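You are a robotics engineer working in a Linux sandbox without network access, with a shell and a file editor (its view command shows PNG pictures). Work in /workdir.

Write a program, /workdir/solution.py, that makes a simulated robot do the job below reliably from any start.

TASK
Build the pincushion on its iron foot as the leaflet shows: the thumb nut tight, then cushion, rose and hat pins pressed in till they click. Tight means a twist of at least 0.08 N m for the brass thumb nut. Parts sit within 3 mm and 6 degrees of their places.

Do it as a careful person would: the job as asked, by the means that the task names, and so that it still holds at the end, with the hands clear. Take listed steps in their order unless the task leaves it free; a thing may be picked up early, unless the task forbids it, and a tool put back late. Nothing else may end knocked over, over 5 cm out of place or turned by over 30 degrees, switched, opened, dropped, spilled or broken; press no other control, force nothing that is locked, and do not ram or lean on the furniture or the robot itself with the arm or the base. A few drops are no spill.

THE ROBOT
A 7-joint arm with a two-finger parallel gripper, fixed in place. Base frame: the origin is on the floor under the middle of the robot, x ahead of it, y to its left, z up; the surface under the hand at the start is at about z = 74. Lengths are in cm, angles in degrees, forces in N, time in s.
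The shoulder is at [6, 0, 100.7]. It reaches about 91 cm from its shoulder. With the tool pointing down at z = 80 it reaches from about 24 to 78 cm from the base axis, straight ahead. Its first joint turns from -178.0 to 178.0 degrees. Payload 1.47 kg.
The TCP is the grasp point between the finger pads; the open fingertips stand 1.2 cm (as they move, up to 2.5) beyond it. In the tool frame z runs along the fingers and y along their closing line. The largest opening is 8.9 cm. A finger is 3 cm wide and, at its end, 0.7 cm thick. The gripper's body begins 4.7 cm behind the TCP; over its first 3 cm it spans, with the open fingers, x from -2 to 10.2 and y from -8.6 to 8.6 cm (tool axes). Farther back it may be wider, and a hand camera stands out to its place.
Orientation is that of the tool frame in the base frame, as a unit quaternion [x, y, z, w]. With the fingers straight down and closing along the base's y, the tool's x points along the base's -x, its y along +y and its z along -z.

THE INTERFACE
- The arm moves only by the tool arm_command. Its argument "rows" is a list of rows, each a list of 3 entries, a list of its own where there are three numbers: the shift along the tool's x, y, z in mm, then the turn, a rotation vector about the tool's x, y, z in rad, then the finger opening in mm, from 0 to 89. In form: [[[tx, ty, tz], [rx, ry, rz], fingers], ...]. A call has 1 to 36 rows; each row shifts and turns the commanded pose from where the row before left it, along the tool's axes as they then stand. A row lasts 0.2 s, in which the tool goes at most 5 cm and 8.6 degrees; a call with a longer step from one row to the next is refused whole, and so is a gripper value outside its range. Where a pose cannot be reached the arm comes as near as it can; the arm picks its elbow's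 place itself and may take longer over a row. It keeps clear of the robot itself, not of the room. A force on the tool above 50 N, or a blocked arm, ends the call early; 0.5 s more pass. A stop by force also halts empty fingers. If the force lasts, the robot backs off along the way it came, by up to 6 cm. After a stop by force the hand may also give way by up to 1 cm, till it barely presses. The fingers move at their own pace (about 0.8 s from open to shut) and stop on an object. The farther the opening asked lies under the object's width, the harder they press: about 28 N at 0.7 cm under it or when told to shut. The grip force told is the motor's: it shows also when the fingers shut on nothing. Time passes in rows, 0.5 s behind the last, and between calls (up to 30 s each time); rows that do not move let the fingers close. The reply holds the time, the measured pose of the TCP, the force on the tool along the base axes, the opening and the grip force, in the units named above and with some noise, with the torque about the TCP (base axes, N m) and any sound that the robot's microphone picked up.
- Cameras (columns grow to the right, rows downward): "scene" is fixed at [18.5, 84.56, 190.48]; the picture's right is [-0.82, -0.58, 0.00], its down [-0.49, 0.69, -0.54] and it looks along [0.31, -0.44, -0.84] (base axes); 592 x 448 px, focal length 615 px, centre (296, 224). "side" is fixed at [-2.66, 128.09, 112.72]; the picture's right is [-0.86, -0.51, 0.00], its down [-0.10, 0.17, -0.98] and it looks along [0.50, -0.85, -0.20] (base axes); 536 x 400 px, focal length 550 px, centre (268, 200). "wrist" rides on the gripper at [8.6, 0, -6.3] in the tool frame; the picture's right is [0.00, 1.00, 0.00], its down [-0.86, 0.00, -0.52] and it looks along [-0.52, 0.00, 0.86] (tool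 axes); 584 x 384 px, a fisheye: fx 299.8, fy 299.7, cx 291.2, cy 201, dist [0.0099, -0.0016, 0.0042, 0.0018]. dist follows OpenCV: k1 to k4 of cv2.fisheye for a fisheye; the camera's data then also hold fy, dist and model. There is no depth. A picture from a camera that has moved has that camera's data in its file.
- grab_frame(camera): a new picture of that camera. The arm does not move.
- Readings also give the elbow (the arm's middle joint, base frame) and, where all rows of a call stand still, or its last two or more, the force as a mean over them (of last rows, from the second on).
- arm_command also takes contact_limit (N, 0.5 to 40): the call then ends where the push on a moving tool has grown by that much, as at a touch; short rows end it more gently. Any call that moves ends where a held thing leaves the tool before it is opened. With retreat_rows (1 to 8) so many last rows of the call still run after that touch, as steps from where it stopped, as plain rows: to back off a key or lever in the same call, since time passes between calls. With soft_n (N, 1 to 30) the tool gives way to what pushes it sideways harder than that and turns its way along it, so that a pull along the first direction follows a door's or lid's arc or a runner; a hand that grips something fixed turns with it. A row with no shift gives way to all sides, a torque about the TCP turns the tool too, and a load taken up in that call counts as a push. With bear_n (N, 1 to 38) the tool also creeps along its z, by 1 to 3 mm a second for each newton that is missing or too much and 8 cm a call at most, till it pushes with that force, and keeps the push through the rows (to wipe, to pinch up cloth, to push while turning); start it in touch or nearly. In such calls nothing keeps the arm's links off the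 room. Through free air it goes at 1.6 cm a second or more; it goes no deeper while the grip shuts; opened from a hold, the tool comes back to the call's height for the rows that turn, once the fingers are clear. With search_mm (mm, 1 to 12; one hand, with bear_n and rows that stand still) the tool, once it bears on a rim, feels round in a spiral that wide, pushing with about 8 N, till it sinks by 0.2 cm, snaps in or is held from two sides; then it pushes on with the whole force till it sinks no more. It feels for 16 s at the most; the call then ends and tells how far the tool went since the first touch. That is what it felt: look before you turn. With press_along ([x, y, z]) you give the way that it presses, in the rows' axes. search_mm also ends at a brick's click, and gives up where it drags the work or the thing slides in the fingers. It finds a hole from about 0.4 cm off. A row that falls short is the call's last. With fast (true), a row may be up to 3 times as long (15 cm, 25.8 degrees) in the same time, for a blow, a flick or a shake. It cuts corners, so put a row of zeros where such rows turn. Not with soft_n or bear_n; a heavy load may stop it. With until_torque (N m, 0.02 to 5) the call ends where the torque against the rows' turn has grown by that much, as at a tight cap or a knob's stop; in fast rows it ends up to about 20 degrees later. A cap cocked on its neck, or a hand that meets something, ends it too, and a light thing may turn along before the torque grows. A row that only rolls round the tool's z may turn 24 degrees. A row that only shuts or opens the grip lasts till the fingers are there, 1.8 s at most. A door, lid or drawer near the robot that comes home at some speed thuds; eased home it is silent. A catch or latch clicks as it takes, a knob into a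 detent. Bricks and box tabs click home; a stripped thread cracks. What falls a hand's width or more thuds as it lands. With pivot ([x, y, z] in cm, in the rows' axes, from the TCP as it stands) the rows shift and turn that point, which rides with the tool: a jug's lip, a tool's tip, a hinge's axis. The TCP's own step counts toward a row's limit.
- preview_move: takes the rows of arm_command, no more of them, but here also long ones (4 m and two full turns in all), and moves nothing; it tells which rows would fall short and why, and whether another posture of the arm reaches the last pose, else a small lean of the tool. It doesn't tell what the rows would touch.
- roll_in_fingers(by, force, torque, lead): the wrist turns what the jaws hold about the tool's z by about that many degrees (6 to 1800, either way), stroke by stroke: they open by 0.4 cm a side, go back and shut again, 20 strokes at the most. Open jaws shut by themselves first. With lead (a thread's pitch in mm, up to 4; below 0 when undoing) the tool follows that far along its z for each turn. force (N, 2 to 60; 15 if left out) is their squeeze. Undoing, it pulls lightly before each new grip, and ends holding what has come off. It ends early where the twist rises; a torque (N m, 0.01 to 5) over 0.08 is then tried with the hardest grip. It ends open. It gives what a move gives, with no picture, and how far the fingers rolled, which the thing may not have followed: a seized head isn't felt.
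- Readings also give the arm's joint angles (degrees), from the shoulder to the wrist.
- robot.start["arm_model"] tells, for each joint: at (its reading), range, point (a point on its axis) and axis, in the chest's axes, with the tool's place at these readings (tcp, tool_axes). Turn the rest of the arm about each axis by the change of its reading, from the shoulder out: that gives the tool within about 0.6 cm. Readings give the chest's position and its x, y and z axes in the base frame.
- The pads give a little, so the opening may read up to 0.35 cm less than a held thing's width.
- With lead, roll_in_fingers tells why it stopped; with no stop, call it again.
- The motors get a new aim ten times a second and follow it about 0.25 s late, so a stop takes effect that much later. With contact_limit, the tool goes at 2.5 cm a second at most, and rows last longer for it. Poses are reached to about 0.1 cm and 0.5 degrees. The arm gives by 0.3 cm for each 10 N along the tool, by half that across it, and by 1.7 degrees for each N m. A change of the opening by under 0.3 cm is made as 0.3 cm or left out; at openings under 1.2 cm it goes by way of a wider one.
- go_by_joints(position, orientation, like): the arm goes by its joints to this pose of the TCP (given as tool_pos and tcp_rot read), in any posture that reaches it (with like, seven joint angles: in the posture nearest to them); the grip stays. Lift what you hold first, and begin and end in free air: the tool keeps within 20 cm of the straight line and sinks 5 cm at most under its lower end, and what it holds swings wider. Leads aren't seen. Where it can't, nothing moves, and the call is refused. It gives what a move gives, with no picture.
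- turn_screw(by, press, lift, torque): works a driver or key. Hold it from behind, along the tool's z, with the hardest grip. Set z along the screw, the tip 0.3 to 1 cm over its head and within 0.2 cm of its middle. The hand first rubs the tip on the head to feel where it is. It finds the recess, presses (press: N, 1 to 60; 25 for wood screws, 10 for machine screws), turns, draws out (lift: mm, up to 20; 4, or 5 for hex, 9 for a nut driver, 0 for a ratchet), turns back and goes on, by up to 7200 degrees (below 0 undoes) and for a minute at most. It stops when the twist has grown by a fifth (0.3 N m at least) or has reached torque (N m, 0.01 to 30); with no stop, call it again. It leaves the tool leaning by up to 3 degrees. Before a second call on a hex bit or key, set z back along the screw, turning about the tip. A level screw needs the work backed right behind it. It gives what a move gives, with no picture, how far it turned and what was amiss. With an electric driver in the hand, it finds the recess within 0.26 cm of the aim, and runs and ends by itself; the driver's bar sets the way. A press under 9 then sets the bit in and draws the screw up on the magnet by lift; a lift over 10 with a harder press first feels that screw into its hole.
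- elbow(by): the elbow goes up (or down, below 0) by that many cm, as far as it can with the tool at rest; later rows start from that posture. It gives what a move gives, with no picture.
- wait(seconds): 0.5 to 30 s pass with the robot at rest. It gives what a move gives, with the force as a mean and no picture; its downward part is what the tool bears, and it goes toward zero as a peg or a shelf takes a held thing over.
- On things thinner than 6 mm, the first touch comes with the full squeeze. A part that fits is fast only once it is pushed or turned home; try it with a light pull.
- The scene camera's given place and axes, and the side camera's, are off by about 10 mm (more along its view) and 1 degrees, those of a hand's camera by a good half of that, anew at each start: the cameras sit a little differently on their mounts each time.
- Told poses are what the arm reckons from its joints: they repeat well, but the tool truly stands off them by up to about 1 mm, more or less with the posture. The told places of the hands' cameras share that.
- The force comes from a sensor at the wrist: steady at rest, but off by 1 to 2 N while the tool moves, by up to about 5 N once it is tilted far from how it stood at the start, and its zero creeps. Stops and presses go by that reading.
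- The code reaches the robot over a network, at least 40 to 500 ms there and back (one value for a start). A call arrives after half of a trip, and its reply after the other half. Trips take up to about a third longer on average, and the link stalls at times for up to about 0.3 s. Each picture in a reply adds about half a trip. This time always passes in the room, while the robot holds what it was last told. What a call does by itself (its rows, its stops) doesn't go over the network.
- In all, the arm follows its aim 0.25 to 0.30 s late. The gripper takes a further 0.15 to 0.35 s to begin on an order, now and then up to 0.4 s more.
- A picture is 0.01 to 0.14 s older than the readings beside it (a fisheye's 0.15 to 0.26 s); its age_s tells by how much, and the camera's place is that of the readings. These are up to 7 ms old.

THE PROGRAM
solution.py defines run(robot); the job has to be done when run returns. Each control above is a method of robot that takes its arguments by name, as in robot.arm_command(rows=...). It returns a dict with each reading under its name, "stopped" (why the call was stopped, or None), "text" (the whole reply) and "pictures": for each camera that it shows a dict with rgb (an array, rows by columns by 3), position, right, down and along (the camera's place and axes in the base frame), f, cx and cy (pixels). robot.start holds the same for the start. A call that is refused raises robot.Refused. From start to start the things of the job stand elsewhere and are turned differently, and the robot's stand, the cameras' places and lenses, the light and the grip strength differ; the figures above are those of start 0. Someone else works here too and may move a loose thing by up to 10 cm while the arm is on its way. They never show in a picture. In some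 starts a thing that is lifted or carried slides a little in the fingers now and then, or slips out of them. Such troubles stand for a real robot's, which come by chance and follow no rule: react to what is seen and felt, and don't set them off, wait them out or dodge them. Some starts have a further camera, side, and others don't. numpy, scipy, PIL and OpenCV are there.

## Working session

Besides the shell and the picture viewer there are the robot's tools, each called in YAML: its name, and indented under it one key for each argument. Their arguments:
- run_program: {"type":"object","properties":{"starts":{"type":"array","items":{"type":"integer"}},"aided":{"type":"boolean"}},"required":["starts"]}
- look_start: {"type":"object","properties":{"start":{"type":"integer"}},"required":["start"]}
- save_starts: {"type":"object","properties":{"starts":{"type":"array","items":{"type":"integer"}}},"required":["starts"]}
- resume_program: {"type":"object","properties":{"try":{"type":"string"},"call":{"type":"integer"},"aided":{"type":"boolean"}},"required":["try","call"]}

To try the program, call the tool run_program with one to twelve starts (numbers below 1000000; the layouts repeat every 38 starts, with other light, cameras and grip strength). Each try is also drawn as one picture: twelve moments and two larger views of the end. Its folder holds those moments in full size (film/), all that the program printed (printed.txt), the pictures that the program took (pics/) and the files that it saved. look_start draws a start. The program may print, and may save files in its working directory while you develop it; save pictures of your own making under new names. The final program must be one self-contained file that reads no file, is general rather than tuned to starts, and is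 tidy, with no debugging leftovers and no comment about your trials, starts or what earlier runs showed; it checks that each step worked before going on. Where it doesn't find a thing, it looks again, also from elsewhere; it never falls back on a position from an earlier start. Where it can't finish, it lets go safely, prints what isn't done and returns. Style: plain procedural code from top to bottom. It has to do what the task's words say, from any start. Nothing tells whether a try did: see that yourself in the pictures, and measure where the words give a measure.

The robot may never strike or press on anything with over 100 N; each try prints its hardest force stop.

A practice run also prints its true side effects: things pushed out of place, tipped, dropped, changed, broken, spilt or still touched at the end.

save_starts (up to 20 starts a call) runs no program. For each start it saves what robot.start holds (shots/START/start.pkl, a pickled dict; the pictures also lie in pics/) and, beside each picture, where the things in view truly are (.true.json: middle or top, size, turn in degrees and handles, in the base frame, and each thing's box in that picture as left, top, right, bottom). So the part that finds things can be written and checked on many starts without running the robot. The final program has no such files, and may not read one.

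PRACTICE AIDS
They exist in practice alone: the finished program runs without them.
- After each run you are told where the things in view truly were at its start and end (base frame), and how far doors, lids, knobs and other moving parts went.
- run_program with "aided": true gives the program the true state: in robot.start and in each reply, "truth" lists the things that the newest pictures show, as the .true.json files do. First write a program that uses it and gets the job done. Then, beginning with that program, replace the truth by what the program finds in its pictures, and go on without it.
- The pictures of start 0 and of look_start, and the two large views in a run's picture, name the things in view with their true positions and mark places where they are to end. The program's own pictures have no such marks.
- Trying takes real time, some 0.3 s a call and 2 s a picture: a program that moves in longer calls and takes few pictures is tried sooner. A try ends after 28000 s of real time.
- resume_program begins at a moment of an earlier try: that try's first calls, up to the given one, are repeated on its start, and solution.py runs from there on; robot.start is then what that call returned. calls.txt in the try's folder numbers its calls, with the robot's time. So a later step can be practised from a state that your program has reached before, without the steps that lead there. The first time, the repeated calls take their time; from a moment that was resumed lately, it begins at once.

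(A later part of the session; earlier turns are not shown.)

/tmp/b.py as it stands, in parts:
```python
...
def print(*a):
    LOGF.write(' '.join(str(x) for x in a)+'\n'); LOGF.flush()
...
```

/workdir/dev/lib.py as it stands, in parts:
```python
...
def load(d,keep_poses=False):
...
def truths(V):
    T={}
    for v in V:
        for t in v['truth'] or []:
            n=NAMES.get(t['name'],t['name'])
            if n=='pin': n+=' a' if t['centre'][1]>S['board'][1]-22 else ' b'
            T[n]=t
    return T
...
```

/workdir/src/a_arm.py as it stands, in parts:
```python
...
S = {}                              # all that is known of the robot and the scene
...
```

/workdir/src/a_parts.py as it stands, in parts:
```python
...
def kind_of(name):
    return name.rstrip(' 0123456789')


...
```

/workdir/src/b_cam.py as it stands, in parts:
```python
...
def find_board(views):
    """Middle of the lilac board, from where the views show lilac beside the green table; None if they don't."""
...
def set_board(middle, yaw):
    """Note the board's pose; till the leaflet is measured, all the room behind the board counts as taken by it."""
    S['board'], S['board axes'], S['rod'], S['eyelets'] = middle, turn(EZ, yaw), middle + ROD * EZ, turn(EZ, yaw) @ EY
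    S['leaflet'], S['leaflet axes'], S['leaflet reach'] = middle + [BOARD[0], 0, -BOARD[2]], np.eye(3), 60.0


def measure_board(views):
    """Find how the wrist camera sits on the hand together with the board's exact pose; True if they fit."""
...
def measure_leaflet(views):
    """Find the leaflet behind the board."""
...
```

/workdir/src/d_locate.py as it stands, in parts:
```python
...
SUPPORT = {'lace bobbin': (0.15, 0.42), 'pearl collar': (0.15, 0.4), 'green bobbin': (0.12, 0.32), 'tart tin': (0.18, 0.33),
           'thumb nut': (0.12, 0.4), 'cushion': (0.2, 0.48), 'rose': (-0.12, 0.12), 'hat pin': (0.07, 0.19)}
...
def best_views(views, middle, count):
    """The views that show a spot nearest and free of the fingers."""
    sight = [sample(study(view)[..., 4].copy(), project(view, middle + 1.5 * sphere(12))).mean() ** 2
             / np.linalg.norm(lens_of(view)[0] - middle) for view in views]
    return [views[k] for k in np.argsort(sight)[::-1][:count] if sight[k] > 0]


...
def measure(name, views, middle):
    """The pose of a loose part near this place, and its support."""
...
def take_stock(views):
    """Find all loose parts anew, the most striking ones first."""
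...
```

```bash
cd /workdir && cat > /tmp/t1.py <<'E'
exec(open('/workdir/dev/lib.py').read())
for d in sorted(glob.glob('/workdir/runs/01[2378]_*')):
    try: V=load(d)
    except Exception as e: print(d,e); continue
    V=[v for v in V if v['tag']=='survey'][:9]; b=S['board'].copy(); S['lens shift']=np.zeros(6)
    m=find_board(V); print(d[14:],None if m is None else (m-b)[:2],round(S['cover'],2),end=' | ')
E
python3 /tmp/t1.py; cat > /tmp/t2.py <<'E'
exec(open('/workdir/dev/lib.py').read())
V=load('/workdir/runs/018_start27'); V=[v for v in V if v['tag']=='survey'][:9]
set_board(find_board(V),0.0); print(measure_board(V),S['board'],S['lens shift']); measure_leaflet(V); print(S['leaflet'],S['leaflet reach'])
take_stock(V); T=truths(V)
for k,v in S['poses'].items(): print(k,v,measure(k,best_views(V,v[0],4),v[0])[1],SUPPORT[kind_of(k)])
for k,t in T.items(): print(k,t['centre'],t.get('tilt'))
E
python3 /tmp/t2.py
```

```text
012_start43 [ 0.   -0.13] 0.51 | 012_start63 [-0.13 -0.02] 0.44 | 013_start40 [-0.11 -0.25] 0.48 | 013_start41 [-0.3  0. ] 0.47 | 013_start42 [-0.04 -0.08] 0.48 | 013_start47 [-0.16  0.24] 0.46 | 013_start49 [-0.03 -0.05] 0.45 | 013_start50 [ 0.03 -0.28] 0.45 | 013_start53 [-0.16 -0.4 ] 0.44 | 013_start54 [0.15 0.02] 0.49 | 013_start58 [0.19 0.22] 0.46 | 013_start60 [-0.01 -0.07] 0.49 | 013_start72 [ 0.21 -0.08] 0.46 | 013_start74 [0.22 0.02] 0.49 | 017_start0 [ 0.06 -0.07] 0.45 | 017_start18 [-0.07 -0.27] 0.48 | 017_start21 [-0.12  0.14] 0.45 | 017_start7 [0.07 0.23] 0.45 | 018_start0 [ 0.05 -0.07] 0.45 | 018_start16 [-0.17 -0.07] 0.46 | 018_start18 [-0.07 -0.28] 0.48 | 018_start2 [ 0.05 -0.02] 0.44 | 018_start21 [-0.12  0.14] 0.45 | 018_start27 [0. 1.] 0.48 | 018_start34 [ 0.01 -0.19] 0.49 | 018_start36 [0.02 0.08] 0.49 | 018_start4 [-0.12  0.03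] 0.47 | 018_start5 [0.1  0.19] 0.47 | 018_start7 [0.07 0.23] 0.45 | 018_start9 [-0.13 -0.06] 0.43 | True [59.48 18.08 75.1 ] [-0.01  0.14 -0.55  0.    0.01 -0.01]
[76.3  19.35 74.  ] 21.05
cushion [array([54.48,  6.06, 77.  ]), array([0., 0., 1.])] 0.7208072442469335 (0.2, 0.48)
lace bobbin [array([62.55, 51.11, 76.23]), array([0.18, 0.98, 0.01])] 0.7166405793011851 (0.15, 0.42)
tart tin [array([64.12, -3.74, 75.7 ]), array([0., 0., 1.])] 0.9827825143512436 (0.18, 0.33)
green bobbin [array([70.59, 32.33, 76.59]), array([0., 0., 1.])] 0.8298309674326819 (0.12, 0.32)
thumb nut [array([71.94, -1.02, 76.13]), array([0., 0., 1.])] 0.7548236424298882 (0.12, 0.4)
pearl collar [array([67.47, 24.5 , 75.7 ]), array([0., 0., 1.])] 0.7752764827957989 (0.15, 0.4)
rose [array([45.99, 20.6 , 74.9 ]), array([-0.62, -0.04,  0.79])] 0.28449464680028885 (-0.12, 0.12)
hat pin 1 [array([53.98, -6.26, 78.4 ]), array([0., 0., 1.])] 0.33735655463041725 (0.07, 0.19)
hat pin 2 [array([53.96, -1.43, 78.38]), array([0., 0., 1.])] 0.28065731241096087 (0.07, 0.19)
lace [62.6, 51.0, 76.2] 90
collar [67.5, 24.4, 75.7] 0
green [70.6, 32.2, 76.6] 0
tin [64.1, -3.8, 75.7] 0
nut [71.9, -1.1, 76.1] 0
cushion [54.5, 6.0, 77.0] 0
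rose [46.0, 20.6, 74.9] 39
pin a [54.0, -1.5, 78.4] 0
pin b [54.0, -6.3, 78.4] 0
iron foot [59.5, 18.0, 81.7] 0
lilac project board [59.5, 18.0, 75.3] 0
pincushion leaflet [86.2, 19.4, 87.3] 0
cream t-shirt [59.3, -44.0, 77.2] None
```

```bash
cd /workdir && sed -i "/S\['cover'\]=/d" src/b_cam.py && python3 dev/brief.py 'runs/018_*' | cut -c1-330; grep -n "travel" runs/018_start34/dbg.txt | cut -c1-170 | head -60
```

```text
runs/018_start0 The pincushion is built. t 1187 
  lace bobb@20: SURVEY pick g in4 g seen
  pearl col@91: pick g in3 g0.00 seen
  tart tin@171: pick g in6 g seen
  rose@346: pick g in2 g0.00 seen click seen
runs/018_start16 The pincushion is built. t 1157 
  lace bobb@20: pick g in6 g seen
  green bob@106: NOWAY NOWAY pick g in7 g seen
  thumb nut@191: t69 pick g in5 g seen take tight seen
  rose@327: t34 pick g in8 g seen click seen
  hat pin 2@433: pick g0.37 in9 g click seen
runs/018_start18 The pincushion is built. t 1169 
  lace bobb@20: pick g in8 g seen
  pearl col@69: pick g in3 g0.00 seen
  rose@312: pick g0.00 in5 g seen click seen
runs/018_start2 The pincushion is built. t 1444 
  lace bobb@20: pick g in7 g seen
  pearl col@67: pick g in8 g seen
  thumb nut@190: t180 LEAN105 pick g PUT t64 pick g in2 g seen take tight seen
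  cushion@278: SURVEY pick g in2 g seen take seen click seen
runs/018_start21 The pincushion is built. t 1096 
  lace bobb@20: pick g in7 g seen
  pearl col@67: pick g in9 g seen
  hat pin 1@371: pick g0.43 in2 g click seen
runs/018_start27 Not done: lace bobbin, pearl collar, green bobbin, tart tin, thumb nut, cushion, rose, hat pin 1, hat pin 2 t 63 
runs/018_start34 Not done: rose, hat pin 1, hat pin 2 t 1407 
  lace bobb@20: pick g in6 g seen
  pearl col@65: pick g in8 g seen
  tart tin@153: pick g in7 g seen
  thumb nut@200: pick SLIP NOWAY NOLINE PUT UNSEEN SURVEY t180 LEAN105 pick g PUT t64 pick g in2 g0.00 seen take tight seen
  cushion@336: t23 pick g in2 g seen take seen click seen
  rose@405: t158 LEAN90 pick g PUT t153 LEAN-90 pick g PUT t156 LEAN90 pick g SLIP PUT SURVEY t151 LEAN70 pick g PUT t34 NOWAY NOPICK NOWAY NOWAY NOWAY err1.1 t34 NOPLAN NOWAY NOWAY NOWAY NOWAY NOWAY NOWAY NOWAY NOWAY NOWAY NOWAY NOWAY NOWAY NOWAY SURVEY NOWAY NOWAY NOWAY NOWAY NOWAY NOWAY NOWAY NOWAY NOWAY SURVEY NOWAY NOWAY NO
runs/018_start36 The pincushion is built. t 1224 
  pearl col@61: pick g0.37 in14 g seen
  green bob@122: t90 pick g in17 g seen
  tart tin@189: pick g g in8 g seen
  thumb nut@241: t69 pick g0.46 in2 g seen take tight seen
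  hat pin 1@420: pick g in7 g0.00 click seen
  hat pin 2@468: pick g0.41 in3 g click seen
runs/018_start4 The pincushion is built. t 1263 
  lace bobb@20: t22 pick g in2 g seen
  pearl col@57: NOWAY NOPICK SURVEY pick g in7 g seen
  cushion@285: t19 pick g in2 g seen take seen click seen
  hat pin 1@409: pick g in8 g click seen
runs/018_start5 The pincushion is built. t 1113 
  lace bobb@20: t90 pick g in2 g seen
  rose@305: t39 pick g in2 g seen click seen
runs/018_start7 The pincushion is built. t 1277 
  tart tin@143: SURVEY pick g in2 g seen
  thumb nut@208: pick g in6 g seen take tight seen
  rose@346: pick g in2 g0.00 seen click seen
  hat pin 2@433: pick g g in21 g click seen
runs/018_start9 The pincushion is built. t 1176 
  lace bobb@20: t58 pick g in4 g seen
  tart tin@135: pick g in12 g seen
  rose@322: t39 pick g in14 g seen click seen
  hat pin 1@395: pick g in7 g0.00 click seen
3:        travel True t20 dt2.7 [49.26 32.88 96.36] q [  38   11    0  104   -1   60 -161] dq [-25   1  28   0  -7   0   4] e [ 0.01 -0.02  0.03] 
9:        travel True t85 dt3.2 [64.13 38.22 83.01] q [ 27  42   4  87  23  36 121] dq [ 23   4 -31  -3  28  10 -14] e [ 0.09 -0.03  0.01] 
40:        travel True t161 dt6.5 [60.29 19.73 85.76] q [ 22  30  -1  93  -4  61 142] dq [ 35   9 -45  -1  30   4 -19] e [-0.01 -0.06  0.06] 
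47:        travel True t166 dt3.2 [54.81 44.45 81.49] q [ 39  42   1  83   8  49 125] dq [ 22   5 -31  -2  27   6 -14] e [ 0.06  0.07 -0.04] 
80:        travel True t259 dt6.5 [60.39 19.67 88.57] q [ 22  29   0  91  -4  65 144] dq [ 34   8 -44  -1  26   3 -17] e [0.03 0.01 0.06] 
87:        travel True t264 dt3.0 [70.72 30.85 82.38] q [ 23  54   1  61   6  58 139] dq [ 17   4 -32  -2  30   6 -13] e [-0.02 -0.04 -0.  ] 
115:        travel True t342 dt4.5 [59.22 18.31 90.98] q [15 21  1 99 10 61 82] dq [ 26   2 -30   0  12   2  -8] e [-0.1   0.    0.01] 
122:        travel True t346 dt2.8 [65.26  6.39 81.49] q [ 2 35  1 94 10 53 75] dq [ 24   4 -31  -1  22   6 -13] e [-0.01  0.   -0.01] 
160:        travel True t449 dt4.7 [67.27 -0.27 81.92] q [-4 37  1 90 10 54 79] dq [ 27   6 -36  -2  27   7 -15] e [ 0.04 -0.05  0.03] 
161:        travel True t453 dt4.1 [67.75 -0.37 81.92] q [ -3  33   1  99   7  41 141] dq [ 39  11 -48  -2  40  11 -23] e [-0.04  0.04  0.07] 
171:        travel False t475 dt2.7 [59.5  17.91 92.81] q [19 20  0 98  0 62  4] dq [ 14   3 -21  -2  10   1  -7] e [ 1.34 -3.2  -0.53] stopped in row 10: the held thing 
179:        travel True t498 dt4.5 [59.18 18.28 93.89] q [15 20  1 96  9 66 77] dq [ 28   3 -33  -1  13   3  -8] e [ 0.05  0.04 -0.02] 
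186:        travel True t503 dt2.7 [55.89  8.3  96.35] q [  8   6   0 111   4  62 110] dq [ 40   2 -42   0   6   1  -5] e [-0.03 -0.02  0.05] 
187:        travel True t525 dt6.8 [62.08 38.02 98.21] q [34 33  0 72  0 64  2] dq [ 22   4 -34  -1  23   3 -12] e [ 0.05 -0.01 -0.07] 
188:        travel True t530 dt5.1 [61.29 26.35 96.35] q [24 28  0 80  4 72 96] dq [ 36  10 -53  -1  30   7 -17] e [0.   0.01 0.07] 
189:        travel True t534 dt3.9 [64.96 -7.66 96.35] q [-9 27  0 80  3 76 40] dq [ 35  10 -52  -2  28   7 -16] e [ 0.05 -0.01 -0.07] 
190:        travel True t540 dt6.1 [64.16  8.16 96.35] q [  9  25   0  83  -3  74 -46] dq [ 24   3 -32   0  15   0  -9] e [0.01 0.04 0.03] 
191:        travel True t545 dt4.9 [49.08  3.29 96.35] q [   5   -9    0  129   -2   57 -155] dq [ 29  -1 -27   0  -6   0   5] e [-0.02 -0.    0.  ] 
194:        travel True t563 dt5.4 [59.17  8.66 81.86] q [ 0 34  2 94 19 68 42] dq [ 27   5 -34  -2  20   8 -12] e [-0.06  0.03  0.02] 
195:        travel True t567 dt3.9 [58.33 10.18 84.33] q [ 14  21  -1 112  -8  48  97] dq [ 45  10 -50  -1  31   2 -21] e [-0.02  0.05 -0.03] 
196:        travel True t570 dt3.3 [57.66  8.4  84.23] q [  6  16   1 121  10  38 123] dq [ 53  12 -57  -2  30   9 -20] e [ 0.01 -0.    0.04] 
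205:        travel True t600 dt4.9 [64.2   4.18 81.04] q [ 10  39  -2  87 -12  64 -46] dq [ 21   4 -28   1  20  -1 -12] e [-0.04  0.07 -0.02] 
214:        travel True t621 dt6.3 [63.06  2.75 82.37] q [ 3 35  0 91  0 63 -1] dq [ 26   6 -34  -1  23   4 -14] e [ 0.03  0.03 -0.03] 
215:        travel True t626 dt4.7 [63.36  3.37 82.37] q [ -1  30   1 101  11  50  80] dq [ 40  11 -49  -3  33  11 -20] e [ 0.02  0.02 -0.04] 
216:        travel True t630 dt4.2 [63.84  3.28 82.37] q [  1  26   1 109   7  37 143] dq [ 50  17 -59  -4  47  16 -29] e [-0.09  0.02 -0.05] 
220:        travel True t641 dt7.0 [62.85  2.21 81.88] q [  0  27   1 107   6  43 -59] dq [ 23   3 -26  -1  18   3 -12] e [ 0.07 -0.01  0.02] 
241:        travel True t681 dt6.3 [59.12 17.6  93.89] q [19 26  0 85 -1 78 -5] dq [ 22   3 -29   0  14   1  -9] e [ 0.07 -0.03 -0.07] 
242:        travel True t686 dt4.7 [59.19 18.29 93.89] q [15 20  1 96  9 66 78] dq [ 37   6 -45  -1  19   5 -12] e [-0.02 -0.01  0.02] 
246:        travel True t692 dt3.5 [59.49 17.91 94.8 ] q [19 19  0 96  0 65  4] dq [ 27   3 -32   0  12   1  -8] e [-0.01 -0.01  0.02] 
260:        travel True t889 dt6.3 [61.32 17.19 93.57] q [  15   26    0   86    4   72 -140] dq [-23   2  29   1 -14   0   9] e [-0.13 -0.06  0.02] 
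267:        travel True t895 dt3.6 [47.76  6.87 82.11] q [   8    8    0  132    3   45 -163] dq [-29   1  29   0  -7   0   5] e [-0.02 -0.04  0.09] 
268:        travel True t900 dt5.4 [45.85  8.14 82.36] q [ 23   7  -2 135 -31  49 -51] dq [-27   1  28  -1  -4   2   3] e [0.03 0.08 0.01] 
295:        travel True t955 dt4.1 [59.61 17.44 94.69] q [ 22  22  -1  91  -8  71 -63] dq [-26   3  32  -1 -13   3   8] e [ 0.01 -0.02  0.06] 
296:        travel True t960 dt4.8 [59.97 18.03 94.69] q [  20   14    0  105   -4   53 -156] dq [-44   7  50  -1 -19   3  13] e [ 0.04  0.09 -0.08] 
306:        travel True t988 dt2.7 [59.55 17.47 94.69] q [ 22  23  -1  90  -8  72 -57] dq [-26   3  33   0 -14   2   9] e [-0.05 -0.07 -0.07] 
318:        travel True t1039 dt4.5 [59.74 17.42 94.69] q [ 22  20  -1  94  -9  68 -76] dq [-27   3  33   0 -13   3   8] e [ 0.02 -0.04 -0.  ] 
326:        travel True t1046 dt4.6 [43.08 14.26 80.76] q [  22    0    0  150  -14   24 -130] dq [-37   0  37   0  -1   0   1] e [ 0.05  0.06 -0.03] 
327:        travel True t1051 dt5.3 [42.74 17.77 82.4 ] q [ 37  11  -2 128 -23  57 -39] dq [-41   3  42  -1 -10   4   7] e [ 0.03 -0.06  0.09] 
328:        travel True t1056 dt4.8 [42.17 14.01 80.76] q [ 21   6   0 137   1  46   5] dq [-32   1  32   0  -5   0   4] e [-0.04 -0.02 -0.05] 
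329:        travel True t1060 dt3.9 [42.83 12.8  83.05] q [ 15  -2   1 144  15  38  79] dq [-26  -1  26   0   1   0  -1] e [-0.05  0.06  0.09] 
333:        travel True t1075 dt11.3 [45.99 12.98 79.65] q [   5   38    2   98   19   88 -160] dq [-26   6  32   1 -17  -3  13] e [ 0.01 -0.05 -0.11] 
347:        travel True t1108 dt5.2 [65.21  2.03 82.13] q [   0   36    0   90    4   59 -148] dq [-25   5  32  -1 -23   2  14] e [ 0.03  0.01 -0.07] 
356:        travel True t1150 dt3.9 [63.88  1.47 80.77] q [ -20   59    5   66   43   93 -135] dq [-17   6  30   1 -23  -8  11] e [ 0.07 -0.   -0.  ] 
365:        travel True t1166 dt4.0 [64.89  1.53 82.08] q [  -1   35    1   92    5   57 -135] dq [-20   3  25   0 -19   1  11] e [ 0.01  0.03 -0.04] 
366:        travel True t1180 dt4.2 [63.83  3.22 82.4 ] q [  1  26   1 110   6  36 151] dq [ 23   3 -25  -1  18   3 -12] e [-0.02  0.02 -0.07] 
370:        travel True t1196 dt12.1 [65.03  3.02 81.46] q [  -5   65    2   43   15  102 -150] dq [-11   2  28   1 -23  -1   9] e [-0.07 -0.    0.05] 
386:        travel True t1251 dt6.3 [61.12 39.15 98.21] q [ 34  33   0  71   4  65 -19] dq [-17   2  26   0 -17   1   8] e [-0.09  0.01  0.03] 
387:        travel True t1256 dt5.5 [48.6  37.36 96.35] q [  43   17    0   97   -3   64 -129] dq [-42   7  50   0 -20   3  13] e [ 0.02 -0.07 -0.01] 
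388:        travel True t1262 dt5.5 [59.13  9.91 96.35] q [ 12  14   0  99  -4  67 -73] dq [-26   2  30  -1  -9   1   6] e [0.03 0.02 0.06] 
391:        travel True t1284 dt5.8 [63.99  0.02 81.93] q [ 0 37  0 88  0 64 -2] dq [-21   3  28  -1 -19   2  11] e [-0.    0.04  0.05] 
392:        travel True t1289 dt4.7 [64.61 -0.29 81.93] q [  4  32  -2  99 -11  50 -83] dq [-33   7  41  -2 -29   9  17] e [-0.04  0.01 -0.03] 
393:        travel True t1293 dt4.2 [63.47  0.54 81.86] q [   5   22   -5  125  -20   11 -148] dq [-51  11  53  -5 -48  18  32] e [-0.05  0.05  0.03] 
397:        travel True t1310 dt13.1 [60.99  3.5  79.48] q [  26   29   -7  125 -101   51  151] dq [-142  -71  137    0   13  -23    3] e [-0.06  0.   -0.05] 
403:        travel True t1328 dt7.6 [64.21  1.69 81.07] q [-6 40  2 85 16 67 48] dq [-150  -89  136   -3   30   12  -16] e [ 0.08 -0.06 -0.  ] 
412:        travel True t1347 dt7.2 [64.62  4.5  82.15] q [  6  35  -1  92  -5  57 138] dq [-138  -87  123   -2   46   10  -27] e [ 0.07 -0.02 -0.07] 
413:        travel True t1354 dt7.1 [62.99  2.86 82.47] q [ 2 35  0 91  2 63 11] dq [-151  -76  141   -2   26    5  -16] e [0.01 0.03 0.04] 
414:        travel True t1361 dt7.1 [63.53  2.42 82.47] q [  6  31  -1  99 -10  53 -69] dq [-148  -69  142    0   27    1  -17] e [-0.04  0.02  0.01] 
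415:        travel True t1370 dt9.0 [62.58  3.47 82.4 ] q [  10   20   -6  123  -33   18 -121] dq [-151  -44  153    2   30   -3  -22] e [ 0.   -0.06  0.  ] 
419:        travel False t1374 dt0.0 [64.28  4.17 81.91] q [ 10  32  -2  98 -15  52 -76] dq [-152  -56  149   27   13  -37  -68] e [-1.7  -0.76  0.48] 
422:        travel True t1384 dt7.4 [64.89  2.08 81.87] q [   3   28   -1  108   -4   36 -160] dq [-159  -97  120  -53 -118 -108  151] e [0.03 0.07 0.01] 
```

```bash
cd /workdir && grep -n -B3 -A2 "travel False" runs/018_start4/dbg.txt runs/018_start16/dbg.txt | cut -c1-260; sed -n 168,178p runs/018_start34/dbg.txt | cut -c1-260; sed -n 322,425p runs/018_start34/dbg.txt | grep -v "travel True" | cut -c1-250
```

```text
runs/018_start4/dbg.txt-42-  < find t179 cpu1.1 True ([67.82 37.29 75.7 ], [0. 0. 1.]) err [-0.08 -0.01 -0.  ] true [67.9, 37.3, 75.7] tilt 0 yaw -37.0
runs/018_start4/dbg.txt-43-  < plan_grasp t179 cpu0.5 (([0.   0.   2.04], [ 0.  0. -1.]), [67.82 37.29 77.74], R(z[ 0.  0. -1.],x[0.87 0.5  0.  ]), 4.50, None) 
runs/018_start4/dbg.txt-44-  > pick_up t179 call 67 pearl collar
runs/018_start4/dbg.txt:45:        travel False t184 dt1.7 [67.82 37.29 81.74] q [31 73  0 26  0 81  1] dq [ -7   3 -10  -7  28   7  62] e [ 0.95 -2.56  2.17] 
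runs/018_start4/dbg.txt-46-  < pick_up t184 cpu0.0 False 
runs/018_start4/dbg.txt-47-  > find t184 call 69 pearl collar
--
runs/018_start16/dbg.txt-81-> do_step t246 call 106 green bobbin
runs/018_start16/dbg.txt-82-  > find t246 call 106 green bobbin
runs/018_start16/dbg.txt-83-        travel True t252 dt4.7 [63.93 48.46 82.34] q [ 37  52   2  72  10  34 154] dq [ 19   4 -30  -2  35   7 -17] e [ 0.11 -0.01 -0.04] 
runs/018_start16/dbg.txt:84:        travel False t257 dt2.1 [63.28 48.   82.13] q [40 73  0 28  0 74 -2] dq [ -3   2 -10  -5  28   3  79] e [0.93 0.15 1.81] 
runs/018_start16/dbg.txt:85:        travel False t261 dt4.3 [63.11 49.12 84.73] q [  42   72   -1   25   -4   75 -149] dq [ -8   0  12   1   3   0 146] e [ 0.44 -0.99 -0.57] 
runs/018_start16/dbg.txt-86-  < find t261 cpu0.9 True ([64.6  49.26 76.67], [ 0.    0.03 -1.  ]) err [ 0.1  -0.04  0.07] true [64.5, 49.3, 76.6] tilt 0 yaw 171.0
runs/018_start16/dbg.txt-87-  < plan_grasp t261 cpu0.3 (([-0.23  0.    1.94], [ 0.17  0.   -0.98]), [64.51 49.14 78.62], R(z[ 0.15  0.13 -0.98],x[0.82 0.54 0.19]), 5.12, None) 
  > mount t472 call 218 thumb nut
    > line_up t472 call 218 thumb nut
      ! arm_command {} [60.84, 14.71, 92.28] F [-0.2, 0.0, 0.0] T [-0.02, -0.02, -0.02] stopped in row 10: the held thing left the tool; the commanded pose is  
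        travel False t475 dt2.7 [59.5  17.91 92.81] q [19 20  0 98  0 62  4] dq [ 14   3 -21  -2  10   1  -7] e [ 1.34 -3.2  -0.53] stopped in row 10: the held thing left the tool; the commanded pose is now the measured one
    < line_up t475 cpu0.1 None 
    > put_down t475 call 219 thumb nut
      < let_go t479 cpu0.0 None p [60.84 14.66 98.61] F [-0.1, -0.1, 0.0] T [-0.01, -0.01, -0.01] w 2.04 clicks 0
    < put_down t479 cpu0.0 None 
  < mount t479 cpu0.1 True 
  > secure t479 call 222 thumb nut
    > see_on_stack t479 call 222 thumb nut
  < secure t1039 cpu2.7 True 
< do_step t1039 cpu5.7 True 
> do_step t1039 call 405 rose
  > find t1039 call 405 rose
  < find t1060 cpu1.6 True ([42.54 14.29 74.94], [ 0.37 -0.14 -0.92]) err [ 0.04 -0.01 -0.06] true [42.5, 14.3, 75.0] tilt 158 yaw -40.0
  < plan_grasp t1060 cpu0.6 (([-0.91 -0.    1.92], [-0.94  0.    0.34]), [43.26 14.01 76.92], R(z[-0.68  0.26 -0.68],x[-0.64  0.24  0.73]), 4.60, 90) 
  > pick_up t1060 call 414 rose
    fit [105] shift [0.14 0.01 0.  ] turn 0.0 support 0.21 / 0.12 before: err [ 0.04 -0.01 -0.06] 
    < close_on t1083 cpu0.0 True p [43.31 13.95 76.96] F [-0.8, 2.8, 0.1] T [-0.32, -0.1, 0.26] w 2.88 clicks 0
  < pick_up t1086 cpu0.3 True 
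  > put_down t1086 call 424 rose
    > line_up t1086 call 424 rose
        fit [106] shift [-0.04  0.03 -0.03] turn 0.0 support 0.22 / 0.12 before: err [ 0.05 -0.35  0.31] 
        fit [106] shift [ 0.03 -0.01 -0.27] turn 0.0 support 0.27 / 0.12 before: err [ 0.01 -0.32  0.28] 
      < see_grip t1092 cpu0.2 0.31 grip ([-0.8 -0.   2.2], [-0.94 -0.    0.34]) w 2.88 tilt 90.1 err [ 0.06 -0.34  0.  ] true [63.6, 3.1, 79.2] tilt 90 yaw 144.0
    < line_up t1092 cpu0.3 ([64.24  4.24 78.34], R(z[-0.17 -0.3  -0.94],x[ 0.47  0.81 -0.34])) 
    ! arm_command {'contact_limit': 1.5} [64.24, 4.29, 78.45] F [0.2, 0.3, 0.5] T [-0.07, 0.06, 0.0] stopped in row 10: the force on the tool changed by as much as was ask  
    < let_go t1102 cpu0.0 None p [64.84  5.31 84.61] F [0.6, 0.1, -0.1] T [-0.03, 0.08, -0.01] w 3.76 clicks 0
  < put_down t1102 cpu0.3 None 
  > find t1102 call 431 rose
  < find t1122 cpu2.1 True ([62.47  0.68 76.06], [-0.03  0.44 -0.9 ]) err [ 0.07 -0.12 -0.04] true [62.4, 0.8, 76.1] tilt 153 yaw -149.0
  < plan_grasp t1122 cpu0.6 (([-0.1   0.    1.81], [0.5  0.   0.87]), [62.45  0.9  77.86], R(z[ 0.   -0.07 -1.  ],x[-0.07  1.   -0.07]), 4.60, -90) 
  > pick_up t1122 call 440 rose
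    fit [111] shift [0.04 0.03 0.  ] turn 0.0 support 0.24 / 0.12 before: err [ 0.07 -0.12 -0.04] 
    < close_on t1144 cpu0.0 True p [62.48  0.89 77.88] F [0.3, -0.1, 0.0] T [-0.02, 0.04, 0.0] w 2.96 clicks 0
  < pick_up t1146 cpu0.2 True 
  > put_down t1146 call 450 rose
    > line_up t1146 call 450 rose
        fit [112] shift [-0.08  0.07 -0.  ] turn 0.0 support 0.19 / 0.12 before: err [ 0.09 -0.04 -0.21] 
        fit [112] shift [ 0.  0. -0.] turn 0.0 support 0.19 / 0.12 before: err [ 0.    0.03 -0.22] 
      < see_grip t1150 cpu0.2 0.11 grip ([-0.06 -0.    1.89], [ 0.5  -0.    0.87]) w 2.96 tilt 89.7 err [ 0.06  0.05 -0.22] true [63.6, 2.9, 80.0] tilt 90 yaw -168.0
    < line_up t1150 cpu0.3 ([63.91  1.38 77.77], R(z[-0.22  0.84 -0.5 ],x[-0.13  0.48  0.87])) 
    ! arm_command {'contact_limit': 1.5} [63.89, 1.33, 77.59] F [-1.4, 1.9, 0.4] T [-0.16, -0.1, -0.13] stopped in row 13: the force on the tool changed by as much as was ask  
    < let_go t1160 cpu0.0 None p [64.7  -1.92 82.78] F [-1.8, 1.9, -0.3] T [-0.13, -0.1, -0.16] w 3.8 clicks 0
  < put_down t1160 cpu0.3 None 
  > find t1160 call 457 rose
  < find t1180 cpu2.0 True ([62.77  4.57 76.06], [ 0.37 -0.25 -0.89]) err [ 0.07 -0.13 -0.04] true [62.7, 4.7, 76.1] tilt 156 yaw -134.0
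  < plan_grasp t1180 cpu0.6 (([-0.68 -0.    2.02], [-0.87  0.    0.5 ]), [63.22  4.27 78.12], R(z[-0.45  0.31 -0.83],x[-0.69  0.47  0.55]), 4.60, 90) 
  > pick_up t1180 call 466 rose
    fit [117] shift [ 0.06 -0.02  0.  ] turn 0.0 support 0.38 / 0.12 before: err [ 0.07 -0.13 -0.04] 
    < close_on t1204 cpu0.0 True p [63.24  4.31 78.03] F [-0.8, 1.9, 0.1] T [-0.28, -0.11, 0.09] w 2.96 clicks 0
  < pick_up t1206 cpu0.2 True 
  > put_down t1206 call 476 rose
    > line_up t1206 call 476 rose
        fit [118] shift [-0.13 -0.03  0.05] turn 0.0 support 0.30 / 0.12 before: err [ 0.   -0.37 -0.04] 
        fit [118] shift [ 0.    0.01 -0.01] turn 0.0 support 0.30 / 0.12 before: err [-0.13 -0.4   0.02] 
      < see_grip t1212 cpu0.2 0.14 grip ([-0.77 -0.    2.02], [-0.87  0.    0.5 ]) w 2.92 tilt 90.1 err [-0.04 -0.44  0.01] true [63.6, 3.1, 79.8] tilt 96 yaw 149.0
    < line_up t1212 cpu0.3 ([64.33  4.39 78.13], R(z[-0.25 -0.43 -0.87],x[ 0.43  0.75 -0.5 ])) 
    ! arm_command {'contact_limit': 3} [64.29, 4.37, 78.92] F [0.7, 0.3, -0.7] T [-0.08, 0.09, -0.01] stopped in row 6: the held thing left the tool; the commanded pose is   
    ! arm_command {'contact_limit': 1.5} [64.37, 4.45, 78.04] F [1.0, 0.8, 0.5] T [-0.09, 0.1, -0.02] stopped in row 15: the force on the tool changed by as much as was ask  
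    < let_go t1222 cpu0.0 None p [65.21  6.03 84.05] F [0.7, 0.4, -0.6] T [-0.09, 0.07, -0.02] w 3.04 clicks 0
  < put_down t1222 cpu0.3 None 
  > find t1222 call 483 rose
    > survey t1222 call 483 
    < survey t1272 cpu0.5 [9] 
    < take_stock t1272 cpu3.0 None rose[64.46  0.17 76.13] hat pin 1[54.02 -6.36 78.39] hat pin 2[54.02 -1.55 78.39]
  < find t1293 cpu4.8 True ([64.47  0.29 76.07], [-0.33  0.31 -0.89]) err [ 0.07 -0.01 -0.03] true [64.4, 0.3, 76.1] tilt 151 yaw -135.0
  < plan_grasp t1293 cpu0.6 (([-0.9  -0.    1.77], [-1.  0. -0.]), [63.61  1.08 77.67], R(z[ 0.66 -0.6  -0.45],x[ 0.33 -0.31  0.89]), 4.60, 70) 
  > pick_up t1293 call 511 rose
    fit [132] shift [-0.16 -0.02  0.  ] turn 0.0 support 0.25 / 0.12 before: err [ 0.07 -0.01 -0.03] 
    < close_on t1318 cpu0.0 True p [63.56  1.06 77.62] F [1.5, -2.7, -1.1] T [0.13, -0.01, 0.2] w 2.88 clicks 0
  < pick_up t1321 cpu0.3 True 
  > put_down t1321 call 521 rose
    > line_up t1321 call 521 rose
        fit [133] shift [-0.01  0.07  0.1 ] turn 0.1 support 0.19 / 0.12 before: err [-0.15 -0.08 -0.07] 
        fit [133] shift [-0.01  0.01 -0.  ] turn 0.0 support 0.19 / 0.12 before: err [-0.16 -0.01  0.03] 
      < see_grip t1328 cpu0.2 0.13 grip ([-1.01 -0.    1.7 ], [-1. -0. -0.]) w 2.83 tilt 70.0 err [-0.18 -0.01  0.03] true [63.6, 2.8, 79.8] tilt 69 yaw -150.0
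    < line_up t1328 cpu0.2 ([64.25  1.62 78.07], R(z[-0.17  0.3  -0.94],x[ 0.47 -0.81 -0.34])) 
    ! arm_command {'contact_limit': 1.5} [64.24, 1.59, 77.92] F [-0.6, 0.8, 0.3] T [-0.13, -0.07, 0.0] stopped in row 14: the force on the tool changed by as much as was ask  
    < let_go t1338 cpu0.0 None p [64.79  0.54 84.12] F [-0.5, 0.7, 0.0] T [-0.14, -0.06, -0.01] w 3.72 clicks 0
  < put_down t1338 cpu0.3 None 
  > find t1338 call 528 rose
  < find t1370 cpu2.0 True ([64.4   2.07 76.07], [-0.04  0.68  0.73]) err [ 0.   -0.13 -0.03] true [64.4, 2.2, 76.1] tilt 34 yaw -151.0
  < plan_grasp t1370 cpu0.6 (([-0.75 -0.    2.16], [ 0.5   0.   -0.87]), [64.33  3.28 78.01], R(z[ 0.01 -0.22 -0.98],x[-0.06  0.97 -0.22]), 4.60, None) 
  > pick_up t1370 call 538 rose
        travel False t1374 dt0.0 [64.28  4.17 81.91] q [ 10  32  -2  98 -15  52 -76] dq [-152  -56  149   27   13  -37  -68] e [-1.7  -0.76  0.48] 
  < pick_up t1374 cpu0.1 False 
  > find t1374 call 539 rose
        travel False t1384 dt0.0 [63.12  0.58 81.55] q [ -1  27   1 108   6  41 -50] dq [-155  -96  118  -53 -129 -113   42] e [1.8  1.57 0.33] 
        travel False t1384 dt0.0 [64.15  2.49 81.87] q [-2 33  1 97 10 53 68] dq [-154 -102  118  -42 -132 -125  -77] e [ 0.77 -0.34  0.01] 
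        travel False t1384 dt0.0 [64.64  2.5  81.87] q [  0  28   1 106   9  39 129] dq [-156  -98  118  -52 -131 -111 -137] e [ 0.28 -0.35  0.01] 
```

```bash
cd /workdir && sed -n 66,72p runs/018_start4/calls.txt | cut -c1-400; sed -n 108,116p runs/018_start16/calls.txt | cut -c1-300; python3 - <<'E'
exec(open('/workdir/dev/lib.py').read())
V=load('runs/018_start4')
for v in V[14:26]: print(v['n'],v['tag'],v['time'],v['at'][0],v['at'][2], v['at'][1][:,2])
print(S['arm']['point'],S['arm']['tcp'],S['arm']['at'])
E
```

```text
66 179.1 s arm_command
67 179.2 s grab_frame
68 182.2 s arm_command
69 183.9 s arm_command
70 185.5 s arm_command
71 188.1 s arm_command
72 188.3 s grab_frame
108 252.0 s arm_command
109 252.1 s grab_frame
110 255.0 s arm_command
111 255.1 s grab_frame
112 257.1 s arm_command
113 260.4 s arm_command
114 261.4 s arm_command
115 263.9 s arm_command
116 266.0 s arm_command
14 see_grip:lace bobbin 115.3 [63.93 12.78 95.48] [ 20.9  11.2  -9.2 112.4   4.9  36.4  -6.5] [ 0.34  0.09 -0.94]
15 see_grip:lace bobbin 124.5 [64.11 12.79 92.89] [ 20.6  13.7  -8.8 113.5   5.4  33.2  -6.6] [ 0.33  0.09 -0.94]
16 see_on_stack:lace bobbin 146.6 [64.8  12.87 86.11] [  -3.8   27.1   18.9  102.7  -15.3   43.9 -156.1] [ 0.15 -0.   -0.99]
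17 see_on_stack:lace bobbin 151.0 [64.02 13.97 86.09] [ 23.6  32.6  -2.7  91.6 -25.5  61.1 -69.8] [ 0.1  -0.39 -0.91]
18 see_on_stack:lace bobbin 154.8 [62.52 12.57 85.76] [ 20.2  23.9  -8.5 106.    4.8  44.7  -5.1] [ 0.1   0.02 -0.99]
19 find:pearl collar 165.4 [64.6  35.75 83.22] [  16.7   38.4   17.    96.1  -29.    25.1 -152.3] [ 0.37  0.17 -0.91]
20 find:pearl collar 169.2 [65.48 39.93 83.13] [ 43.3  65.2  -5.4  41.2 -19.8  75.3 -82.8] [ 0.26 -0.32 -0.91]
21 find:pearl collar 174.2 [65.57 35.56 83.46] [ 36.   39.2  -6.7  91.2  13.9  29.8 -18.8] [ 0.28  0.22 -0.94]
22 find:pearl collar 179.1 [69.37 34.09 83.2 ] [ 24.1  69.6 -11.7  33.2  35.6  81.5  79. ] [-0.17  0.37 -0.91]
23 find:pearl collar 188.1 [67.74 37.64 81.54] [ 33.9  67.  -14.8  39.1  23.4  74.3  93.5] [-0.05  0.15 -0.99]
24 find:pearl collar 192.8 [67.29 37.03 83.89] [32.7 54.4 -2.9 58.   2.8 61.7 -3.8] [ 0.09  0.06 -0.99]
25 find:pearl collar 197.2 [68.   36.84 81.6 ] [ 31.5  69.3   6.6  33.8 -15.4  77.3 -86. ] [ 0.09 -0.13 -0.99]
[[6.0, 0.0, 0.0], [6.0, 0.0, 0.0], [0.38, -16.39, 23.63], [4.36, -14.09, 26.17], [31.77, 6.19, 34.55], [31.77, 6.19, 34.55], [37.51, 11.14, 24.84]] [37.5, 11.1, 9.86] [71.09, -36.26, -35.05, 119.03, -19.96, 91.97, -139.1]
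```

```bash
cd /workdir && grep -h "roll_in_fingers" runs/018_*/dbg.txt | cut -c1-520 | head -8; grep -h -A1 "roll_in_fingers" runs/018_*/dbg.txt | grep screw_down | cut -c1-200; ls runs/018_start0; cat runs/018_start0/*.json 2>/dev/null | head -c 1500
```

```text
      ! roll_in_fingers {'by': 1800, 'force': 20, 'torque': 0.15, 'lead': 1.25} [59.5, 27.99, 91.08] F [0.1, -0.3, 0.5] T [0.02, 0.0, 0.02] None  , 0.02] | width: 3.75 | finger_force: 0.0 | joint angles: [43.8, 30.3, -20.7, 87.1, 11.0, 64.9, 175.8] | elbow: [21.02, 11.81, 123.51] | chest position: [0.01, -0.0, 100.7] | chest axes: [[1.0, 0.0, 0.0], [0.0, 1.0, 0.0], [0.0, 0.0, 1.0]] | fingers rolled: 1000.0 | strokes: 7
      ! roll_in_fingers {'by': np.float64(1637.965209113574), 'force': 20, 'torque': 0.15, 'lead': 1.25} [59.51, 27.93, 90.75] F [0.1, 0.1, 0.8] T [-0.01, 0.01, 0.02] None  .01, 0.02] | width: 3.75 | finger_force: 0.1 | joint angles: [40.1, 30.0, -16.3, 87.1, 9.6, 64.7, 157.0] | elbow: [21.49, 11.12, 123.5] | chest position: [0.01, -0.0, 100.7] | chest axes: [[1.0, 0.0, 0.0], [0.0, 1.0, 0.0], [0.0, 0.0, 1.0]] | fingers rolled: 880.0 | strokes: 6
      ! roll_in_fingers {'by': np.float64(687.5652091135789), 'force': 20, 'torque': 0.15, 'lead': 1.25} [59.5, 27.98, 90.71] F [0.1, 0.1, 0.8] T [-0.01, 0.01, 0.01] the twist at the wrist rose to the torque asked for  .6, 29.3, 8.7, 87.4, -4.4, 64.0, 13.4] | elbow: [23.39, 7.39, 123.7] | chest position: [0.01, -0.0, 100.7] | chest axes: [[1.0, 0.0, 0.0], [0.0, 1.0, 0.0], [0.0, 0.0, 1.0]] | fingers rolled: 183.0 | strokes: 4 | stopped: the twist at the wrist rose to the torque asked for
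      ! roll_in_fingers {'by': 1800, 'force': 20, 'torque': 0.15, 'lead': 1.25} [59.59, 22.93, 91.03] F [0.1, 0.3, 0.5] T [-0.04, 0.01, -0.01] None  01, -0.01] | width: 3.81 | finger_force: 0.0 | joint angles: [30.8, 25.0, -9.6, 93.4, 5.5, 62.4, 150.7] | elbow: [21.09, 8.0, 125.09] | chest position: [-0.02, 0.01, 100.68] | chest axes: [[1.0, 0.0, 0.0], [0.0, 1.0, 0.0], [0.0, 0.0, 1.0]] | fingers rolled: 960.0 | strokes: 6
      ! roll_in_fingers {'by': np.float64(1781.7833714516537), 'force': 20, 'torque': 0.15, 'lead': 1.25} [59.54, 23.0, 90.73] F [-0.1, 0.3, 0.1] T [-0.03, -0.01, 0.01] None  1, 0.01] | width: 3.81 | finger_force: 0.2 | joint angles: [35.1, 25.4, -14.4, 94.0, 7.3, 61.8, 160.0] | elbow: [20.79, 8.79, 124.99] | chest position: [-0.02, 0.01, 100.68] | chest axes: [[1.0, 0.0, 0.0], [0.0, 1.0, 0.0], [0.0, 0.0, 1.0]] | fingers rolled: 910.0 | strokes: 6
      ! roll_in_fingers {'by': np.float64(917.783371451662), 'force': 20, 'torque': 0.15, 'lead': 1.25} [59.6, 23.07, 90.61] F [-0.1, 0.5, 0.5] T [-0.07, 0.0, 0.0] the twist at the wrist rose to the torque asked for  , 25.7, 14.8, 93.7, -6.9, 61.8, -24.5] | elbow: [22.7, 4.6, 124.9] | chest position: [-0.02, 0.01, 100.68] | chest axes: [[1.0, 0.0, 0.0], [0.0, 1.0, 0.0], [0.0, 0.0, 1.0]] | fingers rolled: 206.0 | strokes: 4 | stopped: the twist at the wrist rose to the torque asked for
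      ! roll_in_fingers {'by': 1800, 'force': 20, 'torque': 0.15, 'lead': 1.25} [59.58, 8.03, 91.07] F [-0.6, -0.2, -0.6] T [0.02, -0.11, 0.01] None  11, 0.01] | width: 3.81 | finger_force: 0.1 | joint angles: [21.2, 17.1, -14.1, 105.2, 4.8, 58.3, 151.6] | elbow: [19.02, 3.68, 127.19] | chest position: [0.01, 0.01, 100.7] | chest axes: [[1.0, 0.0, 0.0], [0.0, 1.0, 0.0], [0.0, 0.0, 1.0]] | fingers rolled: 960.0 | strokes: 6
      ! roll_in_fingers {'by': np.float64(1408.254732746711), 'force': 20, 'torque': 0.15, 'lead': 1.25} [59.56, 7.98, 90.75] F [-0.5, 0.2, -0.7] T [-0.04, -0.09, 0.02] None  09, 0.02] | width: 3.76 | finger_force: 0.0 | joint angles: [22.7, 17.9, -16.2, 104.7, 6.5, 58.9, 160.9] | elbow: [19.29, 4.01, 126.98] | chest position: [0.01, 0.01, 100.7] | chest axes: [[1.0, 0.0, 0.0], [0.0, 1.0, 0.0], [0.0, 0.0, 1.0]] | fingers rolled: 910.0 | strokes: 6
    < screw_down t749 cpu0.2 True p [59.5  27.98 90.71] F [0.1, 0.1, 0.8] T [-0.01, 0.01, 0.01] w 3.67 clicks 0
    < screw_down t678 cpu0.2 True p [59.6  23.07 90.61] F [-0.1, 0.5, 0.5] T [-0.07, 0.0, 0.0] w 3.77 clicks 0
    < screw_down t691 cpu0.2 True p [59.59  8.   90.73] F [-0.8, 0.1, -0.7] T [-0.01, -0.13, 0.01] w 3.67 clicks 0
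    < screw_down t836 cpu0.2 True p [59.6   8.04 90.71] F [-0.2, -0.1, 0.3] T [0.02, -0.01, -0.01] w 3.75 clicks 0
    < screw_down t663 cpu0.3 True p [59.58  7.98 90.74] F [0.0, -0.1, -0.3] T [0.01, 0.0, 0.0] w 3.68 clicks 0
    < screw_down t869 cpu0.2 True p [59.47 18.09 90.63] F [-0.2, 0.1, -0.1] T [-0.02, -0.01, 0.0] w 3.67 clicks 0
    < screw_down t758 cpu0.2 True p [64.53  8.   90.65] F [0.1, -0.2, -0.4] T [0.03, -0.01, 0.0] w 3.76 clicks 0
    < screw_down t780 cpu0.2 True p [64.53 12.95 90.58] F [-0.3, -0.2, 0.1] T [0.02, -0.04, -0.01] w 3.68 clicks 0
    < screw_down t652 cpu0.3 True p [59.61  7.98 90.7 ] F [-0.1, 0.0, 0.9] T [0.04, -0.01, 0.01] w 3.77 clicks 0
    < screw_down t756 cpu0.2 True p [59.46 23.04 90.65] F [0.6, 0.5, -0.1] T [-0.05, 0.07, -0.02] w 3.76 clicks 0
    < screw_down t676 cpu0.3 True p [59.51 -2.01 90.76] F [-0.4, 0.4, 0.9] T [-0.08, -0.06, 0.01] w 3.76 clicks 0
calls.txt
dbg.txt
film
film.png
log.pkl
pics
printed.txt
solution.py
```

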